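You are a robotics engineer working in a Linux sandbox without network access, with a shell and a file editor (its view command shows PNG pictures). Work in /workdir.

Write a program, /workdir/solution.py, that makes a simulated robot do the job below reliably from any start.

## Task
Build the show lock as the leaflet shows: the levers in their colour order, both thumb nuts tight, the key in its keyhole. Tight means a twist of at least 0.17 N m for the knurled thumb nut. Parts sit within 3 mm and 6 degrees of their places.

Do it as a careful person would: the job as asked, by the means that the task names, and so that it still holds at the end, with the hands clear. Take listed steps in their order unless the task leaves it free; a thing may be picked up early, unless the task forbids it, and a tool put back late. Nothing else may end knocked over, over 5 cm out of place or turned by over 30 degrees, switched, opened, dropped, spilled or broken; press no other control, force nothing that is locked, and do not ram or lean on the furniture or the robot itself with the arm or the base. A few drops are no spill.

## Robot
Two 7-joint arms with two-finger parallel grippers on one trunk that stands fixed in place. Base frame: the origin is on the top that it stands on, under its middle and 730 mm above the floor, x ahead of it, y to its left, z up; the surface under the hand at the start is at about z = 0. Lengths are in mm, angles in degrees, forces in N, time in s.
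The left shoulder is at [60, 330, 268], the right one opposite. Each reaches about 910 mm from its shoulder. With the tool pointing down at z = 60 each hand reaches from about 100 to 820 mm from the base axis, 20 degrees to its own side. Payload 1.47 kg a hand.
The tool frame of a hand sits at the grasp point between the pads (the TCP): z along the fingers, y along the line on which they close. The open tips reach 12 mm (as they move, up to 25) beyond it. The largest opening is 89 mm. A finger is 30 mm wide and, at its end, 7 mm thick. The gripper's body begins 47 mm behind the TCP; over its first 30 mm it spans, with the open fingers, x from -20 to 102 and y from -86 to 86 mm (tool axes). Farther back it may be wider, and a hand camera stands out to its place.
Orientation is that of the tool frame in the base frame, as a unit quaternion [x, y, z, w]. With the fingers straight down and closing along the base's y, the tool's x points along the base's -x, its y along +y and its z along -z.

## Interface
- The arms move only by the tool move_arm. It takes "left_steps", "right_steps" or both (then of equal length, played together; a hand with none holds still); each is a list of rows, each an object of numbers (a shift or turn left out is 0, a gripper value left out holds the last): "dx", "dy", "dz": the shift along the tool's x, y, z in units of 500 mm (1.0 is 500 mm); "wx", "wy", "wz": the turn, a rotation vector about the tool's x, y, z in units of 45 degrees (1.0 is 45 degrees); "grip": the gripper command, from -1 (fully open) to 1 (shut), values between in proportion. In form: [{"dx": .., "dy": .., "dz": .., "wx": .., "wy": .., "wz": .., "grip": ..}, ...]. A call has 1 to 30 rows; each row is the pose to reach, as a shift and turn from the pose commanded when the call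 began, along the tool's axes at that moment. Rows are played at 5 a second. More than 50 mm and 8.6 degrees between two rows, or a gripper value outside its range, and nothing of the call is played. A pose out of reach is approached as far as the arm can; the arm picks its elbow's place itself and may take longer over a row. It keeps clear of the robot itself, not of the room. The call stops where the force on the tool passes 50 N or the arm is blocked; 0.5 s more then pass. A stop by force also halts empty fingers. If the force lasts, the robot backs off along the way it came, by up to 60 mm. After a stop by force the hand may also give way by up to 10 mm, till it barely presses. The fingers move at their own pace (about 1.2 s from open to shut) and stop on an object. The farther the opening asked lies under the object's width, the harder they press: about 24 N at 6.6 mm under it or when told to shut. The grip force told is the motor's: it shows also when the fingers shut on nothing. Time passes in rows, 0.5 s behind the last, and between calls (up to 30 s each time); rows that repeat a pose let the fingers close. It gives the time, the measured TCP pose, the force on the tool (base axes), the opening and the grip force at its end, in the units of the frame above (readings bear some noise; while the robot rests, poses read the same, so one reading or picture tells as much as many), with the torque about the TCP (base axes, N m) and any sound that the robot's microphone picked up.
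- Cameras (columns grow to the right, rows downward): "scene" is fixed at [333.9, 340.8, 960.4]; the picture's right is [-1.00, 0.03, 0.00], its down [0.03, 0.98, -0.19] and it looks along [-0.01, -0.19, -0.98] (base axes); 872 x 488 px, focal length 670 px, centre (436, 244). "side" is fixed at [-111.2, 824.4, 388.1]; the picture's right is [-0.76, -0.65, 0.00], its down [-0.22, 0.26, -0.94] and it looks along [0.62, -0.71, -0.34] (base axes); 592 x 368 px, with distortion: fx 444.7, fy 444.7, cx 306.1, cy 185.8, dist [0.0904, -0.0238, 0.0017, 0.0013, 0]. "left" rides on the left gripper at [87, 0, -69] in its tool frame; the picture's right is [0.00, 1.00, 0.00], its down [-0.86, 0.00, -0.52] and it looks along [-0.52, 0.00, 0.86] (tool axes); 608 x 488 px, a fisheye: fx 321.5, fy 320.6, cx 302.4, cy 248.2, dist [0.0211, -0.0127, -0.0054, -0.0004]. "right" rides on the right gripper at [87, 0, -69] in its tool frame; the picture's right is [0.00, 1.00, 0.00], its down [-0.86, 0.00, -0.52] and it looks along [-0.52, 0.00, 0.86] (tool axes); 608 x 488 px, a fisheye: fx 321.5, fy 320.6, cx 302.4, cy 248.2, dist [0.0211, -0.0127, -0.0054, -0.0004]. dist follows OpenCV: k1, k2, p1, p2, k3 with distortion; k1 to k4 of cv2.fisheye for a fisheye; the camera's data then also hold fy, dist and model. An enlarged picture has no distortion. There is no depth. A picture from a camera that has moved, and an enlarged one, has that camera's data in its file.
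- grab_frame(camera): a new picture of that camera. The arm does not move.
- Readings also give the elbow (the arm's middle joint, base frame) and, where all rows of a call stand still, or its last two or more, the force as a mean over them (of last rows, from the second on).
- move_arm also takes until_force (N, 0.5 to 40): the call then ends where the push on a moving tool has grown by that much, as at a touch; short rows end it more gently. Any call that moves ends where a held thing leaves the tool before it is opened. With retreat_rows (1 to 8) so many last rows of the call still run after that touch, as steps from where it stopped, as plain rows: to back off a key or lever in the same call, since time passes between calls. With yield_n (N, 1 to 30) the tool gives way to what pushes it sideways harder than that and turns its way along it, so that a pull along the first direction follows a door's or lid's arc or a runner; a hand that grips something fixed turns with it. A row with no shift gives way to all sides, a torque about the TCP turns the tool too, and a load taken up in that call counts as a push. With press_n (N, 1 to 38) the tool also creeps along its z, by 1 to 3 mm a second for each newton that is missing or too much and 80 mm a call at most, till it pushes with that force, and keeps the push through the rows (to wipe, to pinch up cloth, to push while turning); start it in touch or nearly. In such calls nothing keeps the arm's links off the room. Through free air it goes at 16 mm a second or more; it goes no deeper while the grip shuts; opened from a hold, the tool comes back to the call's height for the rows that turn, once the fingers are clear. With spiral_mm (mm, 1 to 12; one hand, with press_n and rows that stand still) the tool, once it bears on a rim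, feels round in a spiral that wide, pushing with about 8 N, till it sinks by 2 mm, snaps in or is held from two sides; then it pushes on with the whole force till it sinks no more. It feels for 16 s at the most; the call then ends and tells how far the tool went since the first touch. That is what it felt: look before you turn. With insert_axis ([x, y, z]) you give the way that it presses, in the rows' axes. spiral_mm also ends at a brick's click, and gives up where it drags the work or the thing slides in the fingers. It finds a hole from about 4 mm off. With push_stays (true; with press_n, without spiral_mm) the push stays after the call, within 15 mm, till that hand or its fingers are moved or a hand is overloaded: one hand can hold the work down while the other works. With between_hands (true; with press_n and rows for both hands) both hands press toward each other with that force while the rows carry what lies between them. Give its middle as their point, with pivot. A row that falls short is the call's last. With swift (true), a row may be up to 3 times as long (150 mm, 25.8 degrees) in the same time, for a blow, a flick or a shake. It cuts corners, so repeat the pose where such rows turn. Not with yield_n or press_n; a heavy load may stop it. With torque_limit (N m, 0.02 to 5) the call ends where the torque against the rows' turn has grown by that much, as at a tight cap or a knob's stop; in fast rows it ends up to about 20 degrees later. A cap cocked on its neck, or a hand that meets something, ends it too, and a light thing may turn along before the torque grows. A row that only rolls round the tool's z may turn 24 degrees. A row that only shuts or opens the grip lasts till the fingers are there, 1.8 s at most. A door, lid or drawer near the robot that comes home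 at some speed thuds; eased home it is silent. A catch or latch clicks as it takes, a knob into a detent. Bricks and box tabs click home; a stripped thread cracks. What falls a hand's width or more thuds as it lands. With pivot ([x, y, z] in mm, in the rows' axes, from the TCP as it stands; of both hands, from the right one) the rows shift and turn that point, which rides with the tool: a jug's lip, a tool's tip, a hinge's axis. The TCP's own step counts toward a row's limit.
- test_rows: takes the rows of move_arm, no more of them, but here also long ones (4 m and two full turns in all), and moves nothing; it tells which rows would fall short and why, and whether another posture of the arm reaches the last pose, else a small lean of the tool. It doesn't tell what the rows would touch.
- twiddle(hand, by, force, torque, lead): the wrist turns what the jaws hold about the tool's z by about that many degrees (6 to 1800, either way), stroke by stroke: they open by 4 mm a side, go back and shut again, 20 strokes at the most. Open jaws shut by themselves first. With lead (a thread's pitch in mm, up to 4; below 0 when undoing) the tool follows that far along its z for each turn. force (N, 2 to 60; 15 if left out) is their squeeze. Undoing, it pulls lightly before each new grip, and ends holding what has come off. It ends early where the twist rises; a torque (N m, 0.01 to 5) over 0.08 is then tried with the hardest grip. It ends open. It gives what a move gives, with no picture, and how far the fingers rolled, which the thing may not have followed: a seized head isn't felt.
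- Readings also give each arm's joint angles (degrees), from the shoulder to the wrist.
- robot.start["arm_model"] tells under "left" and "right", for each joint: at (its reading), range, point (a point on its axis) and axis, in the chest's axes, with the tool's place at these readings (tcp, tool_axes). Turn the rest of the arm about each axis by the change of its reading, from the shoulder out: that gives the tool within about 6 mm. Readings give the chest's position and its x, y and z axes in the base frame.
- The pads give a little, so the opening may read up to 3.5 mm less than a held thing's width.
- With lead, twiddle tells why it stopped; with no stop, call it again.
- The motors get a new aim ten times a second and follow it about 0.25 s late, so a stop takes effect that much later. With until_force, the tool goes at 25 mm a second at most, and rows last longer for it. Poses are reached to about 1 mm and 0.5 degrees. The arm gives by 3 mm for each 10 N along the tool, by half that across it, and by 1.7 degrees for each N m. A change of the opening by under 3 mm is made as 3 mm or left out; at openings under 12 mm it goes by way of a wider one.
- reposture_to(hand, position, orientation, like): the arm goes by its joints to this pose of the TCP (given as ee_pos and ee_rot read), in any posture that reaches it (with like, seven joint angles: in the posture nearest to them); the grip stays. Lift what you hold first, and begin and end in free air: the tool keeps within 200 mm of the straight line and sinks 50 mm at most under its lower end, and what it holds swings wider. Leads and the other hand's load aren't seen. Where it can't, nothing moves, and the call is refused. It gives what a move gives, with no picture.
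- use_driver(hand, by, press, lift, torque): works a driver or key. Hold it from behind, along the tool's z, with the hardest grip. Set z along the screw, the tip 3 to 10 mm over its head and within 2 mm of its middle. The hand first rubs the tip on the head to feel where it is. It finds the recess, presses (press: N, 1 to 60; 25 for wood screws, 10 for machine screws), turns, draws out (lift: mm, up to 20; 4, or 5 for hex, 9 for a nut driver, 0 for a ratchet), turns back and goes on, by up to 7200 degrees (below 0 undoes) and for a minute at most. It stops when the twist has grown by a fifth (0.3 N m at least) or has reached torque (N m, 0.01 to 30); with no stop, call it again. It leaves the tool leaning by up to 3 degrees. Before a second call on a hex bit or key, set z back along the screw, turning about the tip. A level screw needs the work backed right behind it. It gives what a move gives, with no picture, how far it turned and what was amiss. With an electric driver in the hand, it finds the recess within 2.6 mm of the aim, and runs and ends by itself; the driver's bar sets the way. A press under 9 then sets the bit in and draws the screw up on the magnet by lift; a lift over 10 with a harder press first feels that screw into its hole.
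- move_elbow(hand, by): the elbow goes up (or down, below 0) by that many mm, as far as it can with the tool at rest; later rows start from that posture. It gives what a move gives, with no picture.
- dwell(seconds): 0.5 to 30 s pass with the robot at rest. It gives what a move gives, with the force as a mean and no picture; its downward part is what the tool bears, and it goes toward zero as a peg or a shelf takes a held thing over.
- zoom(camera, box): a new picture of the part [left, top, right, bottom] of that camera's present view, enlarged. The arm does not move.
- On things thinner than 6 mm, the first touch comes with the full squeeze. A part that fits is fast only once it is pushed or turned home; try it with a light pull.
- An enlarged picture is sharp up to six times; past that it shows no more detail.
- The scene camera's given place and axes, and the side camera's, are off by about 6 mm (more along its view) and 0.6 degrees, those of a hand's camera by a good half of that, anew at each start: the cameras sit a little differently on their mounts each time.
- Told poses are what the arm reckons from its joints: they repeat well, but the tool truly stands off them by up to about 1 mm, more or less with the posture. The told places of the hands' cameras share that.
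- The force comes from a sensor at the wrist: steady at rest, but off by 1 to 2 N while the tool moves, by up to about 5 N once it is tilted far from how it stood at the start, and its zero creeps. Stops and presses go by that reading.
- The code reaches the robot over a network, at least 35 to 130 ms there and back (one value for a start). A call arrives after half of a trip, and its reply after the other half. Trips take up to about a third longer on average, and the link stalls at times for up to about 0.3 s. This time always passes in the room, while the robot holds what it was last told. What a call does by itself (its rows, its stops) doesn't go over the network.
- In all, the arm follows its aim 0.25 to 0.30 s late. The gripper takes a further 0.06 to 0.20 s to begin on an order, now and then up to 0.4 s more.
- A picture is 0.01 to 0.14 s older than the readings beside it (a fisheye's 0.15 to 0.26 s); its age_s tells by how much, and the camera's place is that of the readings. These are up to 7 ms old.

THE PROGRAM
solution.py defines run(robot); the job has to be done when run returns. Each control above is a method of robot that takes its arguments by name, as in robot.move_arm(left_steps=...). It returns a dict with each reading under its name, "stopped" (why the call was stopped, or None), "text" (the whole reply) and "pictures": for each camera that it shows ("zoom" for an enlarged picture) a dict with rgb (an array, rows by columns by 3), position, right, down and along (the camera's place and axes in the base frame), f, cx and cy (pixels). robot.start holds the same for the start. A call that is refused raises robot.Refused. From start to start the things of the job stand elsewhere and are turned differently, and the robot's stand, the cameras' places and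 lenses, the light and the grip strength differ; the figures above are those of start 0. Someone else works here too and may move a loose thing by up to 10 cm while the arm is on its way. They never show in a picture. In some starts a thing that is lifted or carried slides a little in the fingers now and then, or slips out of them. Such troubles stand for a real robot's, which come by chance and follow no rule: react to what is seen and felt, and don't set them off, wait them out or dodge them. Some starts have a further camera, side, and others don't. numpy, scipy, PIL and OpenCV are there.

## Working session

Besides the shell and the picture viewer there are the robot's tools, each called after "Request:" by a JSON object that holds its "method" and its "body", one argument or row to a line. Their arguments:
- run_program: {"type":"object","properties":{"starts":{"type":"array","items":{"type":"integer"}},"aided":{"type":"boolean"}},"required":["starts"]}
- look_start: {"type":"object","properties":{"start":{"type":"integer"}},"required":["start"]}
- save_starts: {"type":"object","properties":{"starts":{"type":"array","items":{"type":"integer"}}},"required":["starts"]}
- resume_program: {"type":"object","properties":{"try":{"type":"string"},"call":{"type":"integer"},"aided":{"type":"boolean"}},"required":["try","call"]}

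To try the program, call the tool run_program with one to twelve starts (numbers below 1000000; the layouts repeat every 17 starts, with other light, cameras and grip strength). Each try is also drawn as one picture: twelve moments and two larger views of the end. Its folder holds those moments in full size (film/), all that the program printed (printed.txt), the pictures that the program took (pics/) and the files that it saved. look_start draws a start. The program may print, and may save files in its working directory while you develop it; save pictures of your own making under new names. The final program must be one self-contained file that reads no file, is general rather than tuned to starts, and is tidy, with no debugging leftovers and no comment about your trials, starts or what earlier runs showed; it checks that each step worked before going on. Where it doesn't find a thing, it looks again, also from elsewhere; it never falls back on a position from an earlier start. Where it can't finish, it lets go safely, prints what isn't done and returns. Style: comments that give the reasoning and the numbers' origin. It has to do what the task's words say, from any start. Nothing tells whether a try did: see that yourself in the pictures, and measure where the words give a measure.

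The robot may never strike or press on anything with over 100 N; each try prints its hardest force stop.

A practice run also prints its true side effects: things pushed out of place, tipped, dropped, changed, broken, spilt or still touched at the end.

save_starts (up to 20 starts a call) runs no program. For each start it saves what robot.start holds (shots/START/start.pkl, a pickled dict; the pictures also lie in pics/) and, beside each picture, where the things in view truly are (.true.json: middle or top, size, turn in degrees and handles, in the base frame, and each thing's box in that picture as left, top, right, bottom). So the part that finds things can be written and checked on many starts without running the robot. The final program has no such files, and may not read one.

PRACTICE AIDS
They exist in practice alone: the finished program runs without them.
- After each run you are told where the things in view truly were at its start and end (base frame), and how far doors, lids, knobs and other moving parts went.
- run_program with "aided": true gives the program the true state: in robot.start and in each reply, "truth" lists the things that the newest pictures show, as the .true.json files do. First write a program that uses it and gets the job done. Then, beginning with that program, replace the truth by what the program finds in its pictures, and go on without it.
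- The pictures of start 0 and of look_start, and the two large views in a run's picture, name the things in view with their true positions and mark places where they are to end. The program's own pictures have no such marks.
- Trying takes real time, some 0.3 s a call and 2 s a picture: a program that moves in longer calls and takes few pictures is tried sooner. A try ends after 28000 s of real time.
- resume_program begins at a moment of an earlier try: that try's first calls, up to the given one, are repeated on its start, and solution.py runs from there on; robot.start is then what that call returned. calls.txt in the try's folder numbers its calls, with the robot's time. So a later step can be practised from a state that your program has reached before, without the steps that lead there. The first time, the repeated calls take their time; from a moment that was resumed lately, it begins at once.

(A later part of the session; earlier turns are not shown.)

```bash
cd /workdir && ls -la . src dev
```

```text
.:
total 8948
drwxr-xr-x  8 agent agent    4096 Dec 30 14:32 .
drwxr-xr-x 22 root  root     4096 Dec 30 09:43 ..
drwxr-xr-x  2 agent agent    4096 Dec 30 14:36 dev
-rw-r--r--  1 agent agent 1631038 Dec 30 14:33 m.png
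-rw-r--r--  1 agent agent 2396946 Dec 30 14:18 m0.png
-rw-r--r--  1 agent agent 2211084 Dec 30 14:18 m1.png
-rw-r--r--  1 agent agent 2845784 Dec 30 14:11 m2.png
drwxr-xr-x  2 agent agent    4096 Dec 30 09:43 pics
drwxr-xr-x 11 agent agent    4096 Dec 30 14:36 runs
drwxr-xr-x 19 agent agent    4096 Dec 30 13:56 shots
-rw-r--r--  1 agent agent   29801 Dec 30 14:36 solution.py
drwxr-xr-x  2 agent agent    4096 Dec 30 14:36 src
drwxr-xr-x  3 agent agent    4096 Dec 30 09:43 start0

dev:
total 1372
drwxr-xr-x 2 agent agent    4096 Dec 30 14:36 .
drwxr-xr-x 8 agent agent    4096 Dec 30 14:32 ..
-rw-r--r-- 1 agent agent 1353926 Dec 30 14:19 above.png
-rw-r--r-- 1 agent agent    2689 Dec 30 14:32 d_case.py
-rw-r--r-- 1 agent agent    3215 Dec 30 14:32 d_parts.py
-rw-r--r-- 1 agent agent    5014 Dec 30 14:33 d_parts2.py
-rw-r--r-- 1 agent agent    2652 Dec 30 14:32 dims.py
-rw-r--r-- 1 agent agent     278 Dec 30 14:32 fix0.pkl
-rw-r--r-- 1 agent agent    2019 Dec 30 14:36 gather.py
-rw-r--r-- 1 agent agent     595 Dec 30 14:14 mont.py
-rw-r--r-- 1 agent agent    1447 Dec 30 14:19 ortho.py
-rw-r--r-- 1 agent agent    3710 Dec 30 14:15 probe_lib.py

src:
total 52
drwxr-xr-x 2 agent agent 4096 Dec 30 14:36 .
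drwxr-xr-x 8 agent agent 4096 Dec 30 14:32 ..
-rw-r--r-- 1 agent agent  887 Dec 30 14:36 00_head.py
-rw-r--r-- 1 agent agent 1441 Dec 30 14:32 10_geometry.py
-rw-r--r-- 1 agent agent 4683 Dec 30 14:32 20_shapes.py
-rw-r--r-- 1 agent agent 3899 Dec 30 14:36 25_parts.py
-rw-r--r-- 1 agent agent 8362 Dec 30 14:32 30_vision.py
-rw-r--r-- 1 agent agent 8510 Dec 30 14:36 40_arm.py
```

```bash
cd /workdir && cat src/00_head.py src/10_geometry.py src/20_shapes.py src/25_parts.py
```

```text
"""Builds the show lock as its leaflet shows.

The hand cameras do all the seeing. Each thing has an edge model; colour says where to look,
and fitting the model to an enlarged picture says exactly where it is. The cameras are first
calibrated on the lock case. Before a part goes in, the part in the fingers and the case are
measured from the same spot, so that slips and the arm's own errors cancel. Every step is
checked by touch and by sight before the next begins.

Sizes were measured on close pictures of the parts, seats on the leaflet's view from above.
"""
from collections import namedtuple
from dataclasses import dataclass, field

import cv2
import numpy as np
from numpy.linalg import inv
from scipy.optimize import least_squares
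from scipy.spatial.transform import Rotation


class Trouble(Exception):
    """A step did not work out; it may be worth another attempt."""


# ---------------------------------------------------------------------------------------
# Poses: 4 x 4 matrices, millimetres and degrees
# ---------------------------------------------------------------------------------------

def pose(x=0.0, y=0.0, z=0.0, yaw=0.0, pitch=0.0, roll=0.0):
    T = np.eye(4)
    T[:3, :3] = Rotation.from_euler("ZYX", [yaw, pitch, roll], degrees=True).as_matrix()
    T[:3, 3] = x, y, z
    return T


def step(v):
    """The pose of a 6-vector: a shift and a rotation vector in degrees."""
    T = np.eye(4)
    T[:3, :3] = cv2.Rodrigues(np.radians(np.asarray(v[3:], float)))[0]
    T[:3, 3] = v[:3]
    return T


def between(A, B):
    """The 6-vector that leads from A to B, in A's axes."""
    D = inv(A) @ B
    return np.r_[D[:3, 3], Rotation.from_matrix(D[:3, :3]).as_rotvec(degrees=True)]


def apply(T, points):
    return np.asarray(points, float) @ T[:3, :3].T + T[:3, 3]


def raised(T, dz):
    return pose(z=dz) @ T


def yaw_of(T):
    return np.degrees(np.arctan2(T[1, 0], T[0, 0]))


def lean_of(T):
    """Angle between the pose's z axis and straight up."""
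    return np.degrees(np.arccos(np.clip(T[2, 2], -1, 1)))


def wrap(angle, period=360.0):
    return (angle + period / 2) % period - period / 2


def downward(x, y, z, yaw, tilt=0.0):
    """Tool pointing down, its camera looking toward yaw; tilt swings the fingers that way."""
    return pose(x, y, z, yaw, pitch=180 - tilt)


# ---------------------------------------------------------------------------------------
# Shapes: stacks of prisms, whose edges are matched with the pictures
# ---------------------------------------------------------------------------------------

def arc(x, y, r, a0=0.0, a1=360.0):
    a = np.radians(np.linspace(a0, a1, int(abs(a1 - a0) / 7.5) + 2))
    return np.c_[x + r * np.cos(a), y + r * np.sin(a)]


def rect(x0, x1, y0, y1, r=0.0):
    return np.vstack([arc(x1 - r, y0 + r, r, -90, 0), arc(x1 - r, y1 - r, r, 0, 90),
                      arc(x0 + r, y1 - r, r, 90, 180), arc(x0 + r, y0 + r, r, 180, 270)])


def outline(*pieces):
    return np.vstack(pieces).astype(float)


def keyhole(x, y, r, width, length):
    """A round hole with a slot that runs toward -y."""
    a = np.degrees(np.arcsin(width / 2 / r))
    return outline(arc(x, y, r, a - 90, 270 - a),
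                   [x - width / 2, y - length], [x + width / 2, y - length])


def prism(outer, z0, z1, holes=(), edges="top"):
    """Outlines run anticlockwise; edges names the rims that show well: top, foot, both, none."""
    return dict(outer=outer, holes=holes, z0=z0, z1=z1, edges=edges)


class Shape:
    CELL = 0.25

    def __init__(self, *prisms, spacing=1.0):
        self.prisms = prisms
        corners = np.vstack([p["outer"] for p in prisms])
        self.low = np.r_[corners.min(0), min(p["z0"] for p in prisms)]
        self.high = np.r_[corners.max(0), max(p["z1"] for p in prisms)]
        self.centre = (self.low + self.high) / 2
        self.radius = np.linalg.norm(corners - self.centre[:2], axis=1).max()
        self.corners = np.vstack([np.c_[p["outer"], np.full(len(p["outer"]), p[z])]
                                  for p in prisms for z in ("z0", "z1")])
        self._sample_edges(spacing)
        self._fill_cells()

    def _sample_edges(self, spacing):
        rows = [np.zeros((0, 9))]
        for p in self.prisms:
            rims = []
            if p["edges"] in ("top", "both"):
                rims += [(p["outer"], p["z1"])] + [(h[::-1], p["z1"]) for h in p["holes"]]
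            if p["edges"] in ("foot", "both"):
                rims.append((p["outer"], p["z0"]))
            for line, z in rims:
                sides = np.roll(line, -1, 0) - line
                lengths = np.linalg.norm(sides, axis=1)
                ends = np.cumsum(lengths)
                count = max(12, int(ends[-1] / spacing))
                s = (np.arange(count) + 0.5) * ends[-1] / count
                i = np.searchsorted(ends, s)
                t = sides[i] / lengths[i, None]
                xy = line[i] + t * (s - ends[i] + lengths[i])[:, None]
                flat = np.zeros(count)
                rows.append(np.c_[xy, flat + z, t, flat, t[:, 1], -t[:, 0], flat])
        self.points, self.tangents, self.outward = np.split(np.vstack(rows), 3, axis=1)

    def _fill_cells(self):
        """For each cell of the plan: the heights between which there is material."""
        self.origin = self.low[:2] - 1
        width, height = ((self.high[:2] + 1 - self.origin) / self.CELL).astype(int) + 1
        self.bottom = np.full((height, width), np.inf, np.float32)
        self.top = np.full((height, width), -np.inf, np.float32)
        for p in self.prisms:
            mask = np.zeros((height, width), np.uint8)
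            for line, value in [(p["outer"], 1)] + [(h, 0) for h in p["holes"]]:
                cells = np.round((line - self.origin) / self.CELL * 16).astype(np.int32)
                cv2.fillPoly(mask, [cells], value, shift=4)
            self.bottom[mask > 0] = np.minimum(self.bottom[mask > 0], p["z0"])
            self.top[mask > 0] = np.maximum(self.top[mask > 0], p["z1"])

    def contains(self, points):
        cells = np.round((points[..., :2] - self.origin) / self.CELL).astype(int)
        i = np.clip(cells[..., 1], 0, self.top.shape[0] - 1)
        j = np.clip(cells[..., 0], 0, self.top.shape[1] - 1)
        return (points[..., 2] > self.bottom[i, j]) & (points[..., 2] < self.top[i, j])

    def hides(self, points, eye):
        """Which points this shape hides from the eye (both in the shape's frame)."""
        rays = eye - points
        rays[np.abs(rays) < 1e-9] = 1e-9
        a, b = (self.low - points) / rays, (self.high - points) / rays
        enter = np.maximum(np.minimum(a, b).max(1), 0)
        leave = np.minimum(np.maximum(a, b).min(1), 1)
        hidden = np.zeros(len(points), bool)
        hit = leave > enter
        t = enter[hit, None] + (leave - enter)[hit, None] * np.linspace(0.01, 0.99, 60)
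        hidden[hit] = self.contains(points[hit, None] + t[..., None] * rays[hit, None]).any(1)
        return hidden


# ---------------------------------------------------------------------------------------
# The lock. The case's frame: middle of its board on the table, x toward the notched wall
# ---------------------------------------------------------------------------------------

FLOOR, RIM, STUD_TOP = 22.7, 46.7, 62.0
PIVOT, FOLLOWER_SEAT, KEYWAY = (-22, 2), (-45, 26), (2, -27)
STUDS = (-50, -32), (50, 19.5)


def case_shape():
    wall = outline([64, -9.6], [61.1, -9.6], arc(58.7, -40.7, 2.4, 0, -90),
                   arc(-58.7, -40.7, 2.4, -90, -180), arc(-58.7, 40.7, 2.4, 180, 90),
                   arc(58.7, 40.7, 2.4, 90, 0), arc(58.7, 40.7, 5.3, 0, 90),
                   arc(-58.7, 40.7, 5.3, 90, 180), arc(-58.7, -40.7, 5.3, 180, 270),
                   arc(58.7, -40.7, 5.3, 270, 360))
    fittings = [prism(arc(*FOLLOWER_SEAT, 9.6), FLOOR, 26.2, [arc(*FOLLOWER_SEAT, 7.8)]),
                prism(outline(arc(*KEYWAY, 10.4, -72, 252), arc(*KEYWAY, 8.1, 247, -67)),
                      FLOOR, 26.7),
                prism(arc(*PIVOT, 3), FLOOR, 44, edges="none"),
                prism(arc(*PIVOT, 1.85), FLOOR, 46.5)]
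    fittings += [prism(arc(4, y, 1.15), FLOOR, 32.9) for y in (27.4, 38.6)]
    for stud in STUDS:
        fittings += [prism(arc(*stud, 4.7), FLOOR, 46.9),
                     prism(arc(*stud, 3), FLOOR, STUD_TOP - 1.5, edges="none"),
                     prism(arc(*stud, 2), FLOOR, STUD_TOP)]
    return Shape(prism(rect(-84.75, 84.75, -61.75, 61.75), 0, 19.05),
                 prism(rect(-64, 64, -46, 46, 5.3), 19.05, FLOOR, edges="foot"),
                 prism(wall, FLOOR, RIM), prism(rect(61.1, 64, 13.6, 25.3), FLOOR, RIM),
                 *fittings, spacing=1.5)


CASE = case_shape()
LATCH = Shape(prism(outline([-51, -5.8], [-46.2, -5.8], [-46.2, -2.85], [23.1, -2.85],
                            [23.1, 2.85], [-46.2, 2.85], [-46.2, 5.8], [-51, 5.8]), 0, 8),
              prism(outline([23.1, -6.7], [51, -6.7], [51, -5.1], [41, 6.7], [23.1, 6.7]), 0, 20),
              spacing=0.7)
BOLT = Shape(prism(outline([-56, -8], arc(-20, -10, 5, 156, 24), [18.5, -8], [18.5, 8], [-56, 8]),
                   0, 3.55, [rect(-47.5, -28.5, -3.5, 3.5, 3.49)]),
             prism(rect(18.5, 56, -10.8, 10.8), 0, 20.55, edges="both"),
             prism(rect(-5, -0.9, -2.35, 2.35), 0, 21.5), spacing=0.8)
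FOLLOWER = Shape(prism(arc(0, 0, 6.6), 0, 9.3, edges="foot"),
                 prism(outline(arc(0, 0, 9.5, -71.3, 71.3), arc(0, 11, 3.05, 0, 180),
                               arc(0, 0, 9.5, 108.7, 251.3), arc(0, -11, 3.05, 180, 360)),
                       9.3, 16.2, edges="both"),
                 prism(arc(0, 0, 6.8), 16.2, 32, [rect(-4.05, 4.05, -4.05, 4.05)]), spacing=0.5)
SLEEVE = Shape(prism(outline(arc(0, 0, 7.5, -72.1, 252.1), arc(0, 0, 3.82, 233, -53)), 0, 23,
                     edges="both"), spacing=0.4)
LEVER = Shape(prism(outline(arc(-21, 0, 8.47, 110, 250), [-4.5, -15], arc(25.9, -11.9, 3.1, -90, 0),
                            arc(25.9, 11.9, 3.1, 0, 90), [-4.5, 15]), 0, 3,
                    [arc(-21, 0, 3.48), rect(4.5, 11.45, -9.15, 5.65),
                     rect(16.5, 23.45, -9.15, 5.65)]), spacing=0.7)
COLLAR = Shape(prism(arc(0, 0, 7.5), 0, 4.6, [arc(0, 0, 3.45)], edges="both"), spacing=0.4)
COVER = Shape(prism(rect(-64, 64, -46, 46, 5.15), 0, 3.95,
                    [arc(*FOLLOWER_SEAT, 7.8), keyhole(*KEYWAY, 4.2, 5.1, 12.55),
                     *(arc(*stud, 3.72) for stud in STUDS)], edges="both"),
              prism(arc(-4, 10, 7), 3.95, 18.6, edges="none"),
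              prism(arc(-4, 10, 8.47), 18.6, 22.05, edges="both"))
NUT = Shape(prism(arc(0, 0, 7), 0, 4, [arc(0, 0, 3)], edges="none"),
            prism(arc(0, 0, 11.5), 4, 13, [arc(0, 0, 3.3)]), spacing=0.5)
BLOCK = Shape(prism(rect(-22, 22, -22, 22, 3.2), 0, 30, [keyhole(0, 3.85, 3.6, 3.65, 12.35)]),
              spacing=0.8)
```

```bash
cd /workdir && cat src/30_vision.py src/40_arm.py dev/gather.py
```

```text
# ---------------------------------------------------------------------------------------
# Pictures: projecting, searching for a shape, fitting it
# ---------------------------------------------------------------------------------------

class View:
    """One picture and its camera; fix is the camera's true pose in the frame of its told one."""

    def __init__(self, picture, fix=np.eye(4), blockers=()):
        self.picture = picture
        self.told = np.eye(4)
        axes = np.array([picture[k] for k in ("right", "down", "along")]).T
        self.told[:3, :3] = Rotation.from_matrix(axes).as_matrix()
        self.told[:3, 3] = picture["position"]
        self.pose = self.told @ fix
        self.blockers = list(blockers)
        self.image = cv2.GaussianBlur(picture["rgb"].astype(np.float32), (0, 0), 0.8)

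    @property
    def eye(self):
        return self.pose[:3, 3]

    def project(self, points):
        p = self.picture
        x, y, z = np.moveaxis((points - self.eye) @ self.pose[:3, :3], -1, 0)
        if p.get("model") == "fisheye":
            r = np.hypot(x, y) + 1e-9
            angle = np.arctan2(r, z)
            scale = angle * np.polyval(np.r_[p["dist"][::-1], 1], angle ** 2) / r
        else:
            scale = 1 / np.maximum(z, 1e-3)
        return np.stack([p["cx"] + p["f"] * scale * x,
                         p["cy"] + p.get("fy", p["f"]) * scale * y], -1)

    def covers(self, uv, margin=4):
        height, width = self.image.shape[:2]
        return ((uv > margin) & (uv < [width - margin, height - margin])).all(-1)

    def colours(self, uv):
        """Colours at an (n, m, 2) array of picture coordinates; pixel centres lie at halves."""
        return cv2.remap(self.image, (uv - 0.5).astype(np.float32), None, cv2.INTER_LINEAR,
                         borderMode=cv2.BORDER_REPLICATE)

    def clear_of(self, points, things):
        clear = np.ones(len(points), bool)
        for shape, T in things:
            clear &= ~shape.hides(apply(inv(T), points), apply(inv(T), self.eye))
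        return clear

    def shows(self, shape, T, others=()):
        """Which of the shape's edge points are in the picture and not hidden."""
        points = apply(T, shape.points + 0.45 * shape.outward + [0, 0, 0.1])
        seen = self.covers(self.project(points))
        seen[seen] = self.clear_of(points[seen], [(shape, T), *others, *self.blockers])
        return seen


def find_edges(view, points, tangents, reach):
    """Looks across each expected edge, reach mm to either side, for the real one.

    Returns the picture's normals (in mm per pixel) and how far off each edge is (mm, or nan).
    """
    uv = view.project(points)
    along = view.project(points + 0.1 * tangents) - uv
    along /= np.linalg.norm(along, axis=1, keepdims=True) + 1e-12
    across = along[:, ::-1] * [1, -1]
    mm = np.linalg.norm(points - view.eye, axis=1, keepdims=True) / view.picture["f"]
    span = max(reach / np.median(mm), 2.5)
    offsets = np.arange(-int(span) - 2, int(span) + 3)
    line = uv[:, None] + offsets[:, None] * across[:, None]
    profile = sum(view.colours(line + k * along[:, None]) for k in (-2, 0, 2)) / 3
    slope = np.linalg.norm(profile[:, 2:] - profile[:, :-2], axis=2) / 2
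    left, middle, right = slope[:, :-2], slope[:, 1:-1], slope[:, 2:]
    # 2.5 grey levels a pixel stand clear of the grain; nearness counts for more than strength.
    peaks = (middle >= left) & (middle > right) & (middle > 2.5)
    merit = peaks * np.sqrt(middle) * np.exp(-(offsets[2:-2] / span) ** 2)
    k = merit.argmax(1)
    a, b, c = (s[np.arange(len(k)), k] for s in (left, middle, right))
    offset = offsets[2:-2][k] + (a - c) / np.minimum(2 * (a - 2 * b + c), -1e-6)
    return across * mm, np.where(peaks.any(1), offset * mm[:, 0], np.nan)


Fit = namedtuple("Fit", "pose score count")


def fit(shape, T, views, freedom, reach=2.5, others=(), prior=None):
    """Moves the shape from pose T until its edges lie on those of the pictures.

    freedom is how far (mm, degrees; the shape's axes) it may plausibly be from prior, or T.
    The score is the share of its visible edge that is found within 0.3 mm or 1.3 pixels.
    """
    prior = T if prior is None else prior
    stiffness = np.diag(1 / np.square(freedom))
    nudges = [step(0.01 * e) for e in np.eye(6)]
    for n, span in enumerate(np.r_[np.geomspace(reach, 0.5, 7), 0.5, 0.5]):
        if n % 4 == 0:
            seen = [v.shows(shape, T, others) for v in views]
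        slopes, misses, limits = [np.zeros((0, 6))], [[]], [[]]
        for view, mask in zip(views, seen):
            if mask.any():
                local = shape.points[mask]
                points = apply(T, local)
                normals, miss = find_edges(view, points, shape.tangents[mask] @ T[:3, :3].T, span)
                uv = view.project(points)
                slopes.append(np.stack([((view.project(apply(T @ d, local)) - uv) * normals).sum(1)
                                        for d in nudges], 1) * 100)
                misses.append(miss)
                limits.append(np.maximum(0.3, 1.3 * np.linalg.norm(normals, axis=1)))
        J, miss, limit = np.vstack(slopes), np.concatenate(misses), np.concatenate(limits)
        found = np.isfinite(miss)
        if found.sum() < 10:
            return Fit(T, 0.0, 0)
        J, miss, move = J[found], miss[found], np.zeros(6)
        for _ in range(4):
            # Neighbouring points err alike, so each counts as a measurement good to 0.4 mm.
            weight = 1 / (1 + ((miss - J @ move) / (0.35 * span)) ** 2) ** 2 / 0.4 ** 2
            move = np.linalg.solve((J.T * weight) @ J + stiffness,
                                   (J.T * weight) @ miss - stiffness @ between(prior, T))
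        T = T @ step(move)
    return Fit(T, (np.abs(miss - J @ move) < limit[found]).sum() / len(found), len(found))


def plan_grid(x, y, z, half_x, half_y, cell):
    gx, gy = np.meshgrid(np.arange(-half_x, half_x, cell), np.arange(-half_y, half_y, cell))
    return np.stack([gx + x, gy + y, np.full_like(gx, z)], -1)


def search(shape, view, poses, spread, best=5):
    """Slides each of the poses (all about one spot) up to spread mm in x and y over the picture.

    The picture is flattened onto the plane of the shape's edges, where a shift of the shape is
    a shift of its image. Edge directions are compared as doubled angles, so that it does not
    matter which side is the brighter. Returns the best few distinct poses.
    """
    cell = np.clip(shape.radius / 70, 0.3, 1.0)
    spot = apply(poses[0], np.r_[shape.centre[:2], np.median(shape.points[:, 2])])
    slant = np.linalg.norm(view.eye[:2] - spot[:2]) / (view.eye[2] - spot[2])
    half = shape.radius + 4 + slant * np.ptp(shape.points[:, 2])
    uv = view.project(plan_grid(*spot, half + spread, half + spread, cell))
    flat = cv2.GaussianBlur(view.colours(uv), (0, 0), 0.8)
    g = cv2.Sobel(flat, cv2.CV_32F, 1, 0) / 8 + 1j * cv2.Sobel(flat, cv2.CV_32F, 0, 1) / 8
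    field = (g ** 2).sum(2) / ((np.abs(g) ** 2).sum(2) + 4.0 ** 2) * view.covers(uv)
    field = cv2.GaussianBlur(np.dstack([field.real, field.imag]).astype(np.float32), (0, 0), 1.2)
    size = int(2 * half / cell)

    def flatten(points):
        rays = points - view.eye
        return ((view.eye + rays * ((spot[2] - view.eye[2]) / rays[:, 2:]))[:, :2]
                - spot[:2] + half) / cell

    results = []
    for T in poses:
        facing = (shape.outward * (apply(inv(T), view.eye) - shape.points)).sum(1) > 0
        use = facing | (shape.points[:, 2] > shape.low[2])
        at = flatten(apply(T, shape.points[use]))
        d = flatten(apply(T, shape.points[use] + 0.1 * shape.tangents[use])) - at
        angle = 2 * np.arctan2(d[:, 1], d[:, 0]) + np.pi
        j, i = np.clip(np.round(at).astype(int), 0, size - 1).T
        template = np.zeros((size, size, 2), np.float32)
        np.add.at(template, (i, j), np.c_[np.cos(angle), np.sin(angle)] / len(i))
        _, value, _, (dx, dy) = cv2.minMaxLoc(cv2.matchTemplate(field, template, cv2.TM_CCORR))
        results.append((value, pose(dx * cell - spread, dy * cell - spread) @ T))
    chosen = []
    for _, T in sorted(results, key=lambda r: -r[0]):
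        if len(chosen) < best and all(np.abs(between(T, U)).max() > 5 for U in chosen):
            chosen.append(T)
    return chosen


# ---------------------------------------------------------------------------------------
# An arm with its gripper and camera
# ---------------------------------------------------------------------------------------

OPEN = 88.7


def tip_reach(gap):
    """How far the finger tips reach beyond the TCP (felt on the table at these openings)."""
    return np.interp(gap, [0, 13, 22, 31, 40, 53, 67, OPEN],
                     [24.8, 25.5, 25.4, 25.0, 24.4, 22.8, 19.8, 12.0])


def finger_shape(gap):
    """Both fingers in the tool's frame: a plate, and a narrower backing that ends short of it."""
    tip, y = tip_reach(gap), gap / 2
    return Shape(*(prism(rect(-half, half, *sorted((side * near, side * far))), tip - 60, end,
                         edges="none")
                   for side in (1, -1)
                   for half, near, far, end in ((15.5, y + 0.3, y + 7.5, tip + 0.5),
                                                (8.5, y + 7, y + 14, tip - 6))))


def hand_points(gap):
    """Points on the hand's outside, in the tool's frame, for keeping it clear of things."""
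    tip, y = tip_reach(gap), gap / 2
    half = [(x, y + out, tip - up) for x in (-15, -7, 0, 7, 15) for out in (0, 7) for up in (0, 15)]
    half += [(x, y + 13, tip - 7) for x in (-8, 0, 8)]
    half += [(x, y + out, tip - up) for x in (-14, 14) for out, up in ((0, 39), (14, 40))]
    half += [(0, y + 30, tip - 55), (0, y + 47, tip - 66)]
    half += [(x, b, z) for b in (0, 25, 48) for x, z in ((-20, -47), (24, -47))]
    half += [(x, b, z) for b in (0, 22) for x, z in ((-56, -76), (-56, -116), (68, -72),
                                                     (87, -57), (105, -66), (105, -100))]
    half += [(45 * np.cos(a), 45 * np.sin(a), z) for a in np.linspace(0, np.pi, 5)
             for z in (-130, -190)]
    return np.vstack([half, np.multiply(half, [1, -1, 1])])


def eased(length, stride):
    """Shares of a way, row by row: speeding up and slowing down, no row longer than stride."""
    n = int(1.5 * length / stride) + 2
    u = np.arange(1, n + 1) / n
    return u * u * (3 - 2 * u)


class Arm:
    def __init__(self, robot, side, readings):
        self.robot, self.side, self.readings = robot, side, readings
        self.sign = 1 if side == "left" else -1
        self.shoulder = np.add(robot.start["arm_model"][side]["point"][0],
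                               robot.start["chest position"])
        self.lens = robot.start["pictures"][side]
        self.mount = inv(self.pose) @ View(self.lens).told
        self.fix = np.eye(4)

    # --- readings

    def call(self, name, **arguments):
        reply = getattr(self.robot, name)(**arguments)
        self.readings.update({k: v for k, v in reply.items() if k.startswith(("left_", "right_"))})
        return reply

    @property
    def pose(self):
        T = np.eye(4)
        T[:3, :3] = Rotation.from_quat(self.readings[self.side + "_ee_rot"]).as_matrix()
        T[:3, 3] = self.readings[self.side + "_ee_pos"]
        return T

    @property
    def gap(self):
        return self.readings[self.side + "_finger_gap"]

    # --- plain moves

    def rows(self, poses):
        rows, start, last = [], self.pose, np.zeros(3)
        for T in poses:
            v = between(start, T)
            other_way = v[3:] * (1 - 360 / (np.linalg.norm(v[3:]) + 1e-9))
            last = min(v[3:], other_way, key=lambda w: np.linalg.norm(w - last))
            rows.append(dict(zip(("dx", "dy", "dz", "wx", "wy", "wz"),
                                 np.r_[v[:3] / 500, last / 45].tolist())))
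        return {self.side + "_steps": rows}

    def play(self, poses, **options):
        """Runs through the poses; returns why it was stopped, if it was."""
        for i in range(0, len(poses), 30):
            stopped = self.call("move_arm", **self.rows(poses[i:i + 30]), **options)["stopped"]
            if stopped:
                return stopped
        return None

    def line(self, target, stride=30.0, start=None):
        start = self.pose if start is None else start
        v = between(start, target)
        length = max(np.linalg.norm(v[:3]), np.linalg.norm(v[3:]) * stride / 6)
        return [start @ step(v * s) for s in eased(length, stride)]

    def move(self, target, stride=30.0):
        stopped = self.play(self.line(target, stride) + [target] * 2)
        if stopped:
            raise Trouble(f"the {self.side} arm was stopped: {stopped}")

    def move_exactly(self, target):
        """A move ends up to 1 mm off; the readings are finer, so what is left is made up."""
        for _ in range(4):
            self.move(target, 12)
            miss = np.abs(between(self.pose, target))
            if miss[:3].max() < 0.16 and miss[3:].max() < 0.2:
                return

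    def feel(self, target, force=4.0, stride=2.0):
        """Goes straight to the target but stops at a touch; returns the way that is left."""
        start = self.pose
        v = between(start, target)
        n = int(np.linalg.norm(v[:3]) / stride) + 1
        self.play([start @ step(v * k / n) for k in range(1, n + 1)] + [target], until_force=force)
        return between(self.pose, target)[:3] @ v[:3] / (np.linalg.norm(v[:3]) + 1e-9)

    def set_gap(self, gap):
        grip = float(np.clip(1 - 2 * gap / OPEN, -1, 1))
        self.call("move_arm", **{self.side + "_steps": [{"grip": grip}] * 2})

    # --- longer ways

    def polar(self, T):
        """Bearing and distance from the shoulder, the wrist's twist, and the rest of the turn."""
        dx, dy = T[:2, 3] - self.shoulder[:2]
        bearing, yaw = np.degrees(np.arctan2(dy, dx)), yaw_of(T) + 180
        lean = between(downward(*T[:3, 3], yaw), T)[3:]
        return np.r_[bearing, np.hypot(dx, dy), wrap(yaw - bearing - 180), lean]

    def from_polar(self, p, z):
        a = np.radians(p[0])
        x, y = self.shoulder[:2] + p[1] * np.array([np.cos(a), np.sin(a)])
        return downward(x, y, z, p[2] + p[0] + 180) @ step(np.r_[0, 0, 0, p[3:]])

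    @property
    def twist(self):
        """The twist as the last joint has it: it cannot pass through half a turn."""
        joint = self.sign * self.readings[self.side + "_joint angles"][6]
        return joint + wrap(self.polar(self.pose)[2] - joint)

    def sweep(self, start, goal, twist0, twist1):
        """A level way round the shoulder, which keeps the hand off the arm's own foot."""
        a, b = self.polar(start), self.polar(goal)
        a[2], b[2] = twist0, twist1
        d = b - a
        turn = np.linalg.norm(np.r_[d[0] + d[2], d[3:]]) + np.linalg.norm(d[3:]) / 2
        length = max(np.hypot(np.radians(d[0]) * max(a[1], b[1]), d[1]), turn * 40 / 7.5)
        return [self.from_polar(a + d * s, 0) for s in eased(length, 40)]

    def reaches(self, poses):
        keep = np.unique(np.linspace(0, len(poses) - 1, 30).round().astype(int))
        try:
            reply = self.robot.test_rows(**self.rows([poses[i] for i in keep]))
        except self.robot.Refused:
            return False
        return "every row is in reach" in reply["text"]

    def reposture(self, target):
        """Goes by the joints to an upright, elbow-up posture."""
        p = self.polar(target)
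        like = [-self.sign * p[0], -15, 0, 120, 0, 70, self.sign * p[2]]
        self.call("reposture_to", hand=self.side, position=target[:3, 3].tolist(),
                  orientation=Rotation.from_matrix(target[:3, :3]).as_quat().tolist(),
                  like=[float(v) for v in like])

    # --- seeing

    def rest(self):
        """A picture is up to 0.26 s older than its pose, so the arm has to stand still first."""
        self.call("dwell", seconds=0.5)

    def view(self, picture):
        return View(picture, self.fix, [(finger_shape(self.gap), self.pose)])

    def look(self):
        return self.view(self.call("grab_frame", camera=self.side)["pictures"][self.side])

    def look_closely(self, points):
        """An enlarged picture that just holds the points."""
        lens = View(self.lens)
        lens.pose = self.pose @ self.mount @ self.fix
        height, width = lens.image.shape[:2]
        uv = np.clip(lens.project(points), 0, [width, height])
        half = np.clip(np.ptp(uv, axis=0).max() / 2 + 3, width / 12, height / 2)
        middle = np.clip((uv.min(0) + uv.max(0)) / 2, half, [width - half, height - half])
        box = np.r_[middle - half, middle + half].tolist()
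        return self.view(self.call("zoom", camera=self.side, box=box)["pictures"]["zoom"])


import pickle
def goto(arm,T):
    a=arm.twist; b=arm.polar(T)[2]
    for tw in sorted([b,b-360,b+360],key=lambda t:abs(t-a)):
        if abs(tw)>215: continue
        z0,z1=arm.pose[2,3],T[2,3]
        P=arm.sweep(arm.pose,T,a,tw); P=[raised(p,z0+(z1-z0)*s) for p,s in zip(P,np.linspace(0,1,len(P)))]
        if arm.reaches(P):
            st=arm.play(P+[T]*2); print(arm.side,np.round(T[:3,3]),len(P),round(tw),st,arm.readings[arm.side+'_joint angles'],np.round(between(arm.pose,T),1)); return True
        print(' no',round(tw),arm.robot.test_rows(**arm.rows(P[-1:]))['text'][:200])
    return False
def run(robot):
    rd=dict(robot.start); L,R=Arm(robot,'left',rd),Arm(robot,'right',rd); out={'truth':{},'sur':[],'cal':[]}
    for t in robot.start['truth']: out['truth'][(t['name'],tuple(t['centre']))]=t
    park={'left':downward(260,660,330,0),'right':downward(420,-480,330,30)}
    goto(R,park['right'])
    c=[t for t in robot.start['truth'] if t['name']=='show lock case'][0]; C=pose(*c['centre'][:2],0,c['yaw']); out['case']=C
    for arm,spots in ((L,[(330,420),(500,380),(500,150),(280,170)]),(R,[(280,-70),(490,-70)])):
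        for x,y in spots:
            az=np.degrees(np.arctan2(y-arm.shoulder[1],x-60))
            T=downward(0,0,0,0,-25); T=pose(*(np.array([x,y,380])-(T@arm.mount)[:3,3]))@T
            if goto(arm,T):
                arm.rest(); v=arm.look(); out['sur'].append((arm.side,v.picture,arm.pose))
                for t in robot.grab_frame(camera='scene')['truth'] if False else []: pass
        az=arm.polar(C)[0]
        for tw,tilt in ((150,-28),(100,0),(0,0),(-100,0),(-150,-28)):
            T=downward(0,0,0,az+180+tw,tilt); cam=T@arm.mount
            T=pose(*(apply(C,[0,0,30])-cam[:3,2]*215-cam[:3,3]))@T
            if goto(arm,T):
                arm.rest(); v=arm.look_closely(apply(C,CASE.corners*[1.1,1.1,1])); out['cal'].append((arm.side,v.picture,arm.pose))
        goto(arm,raised(arm.pose,150))
        goto(arm,park[arm.side])
    pickle.dump(out,open('g.pkl','wb'))
```

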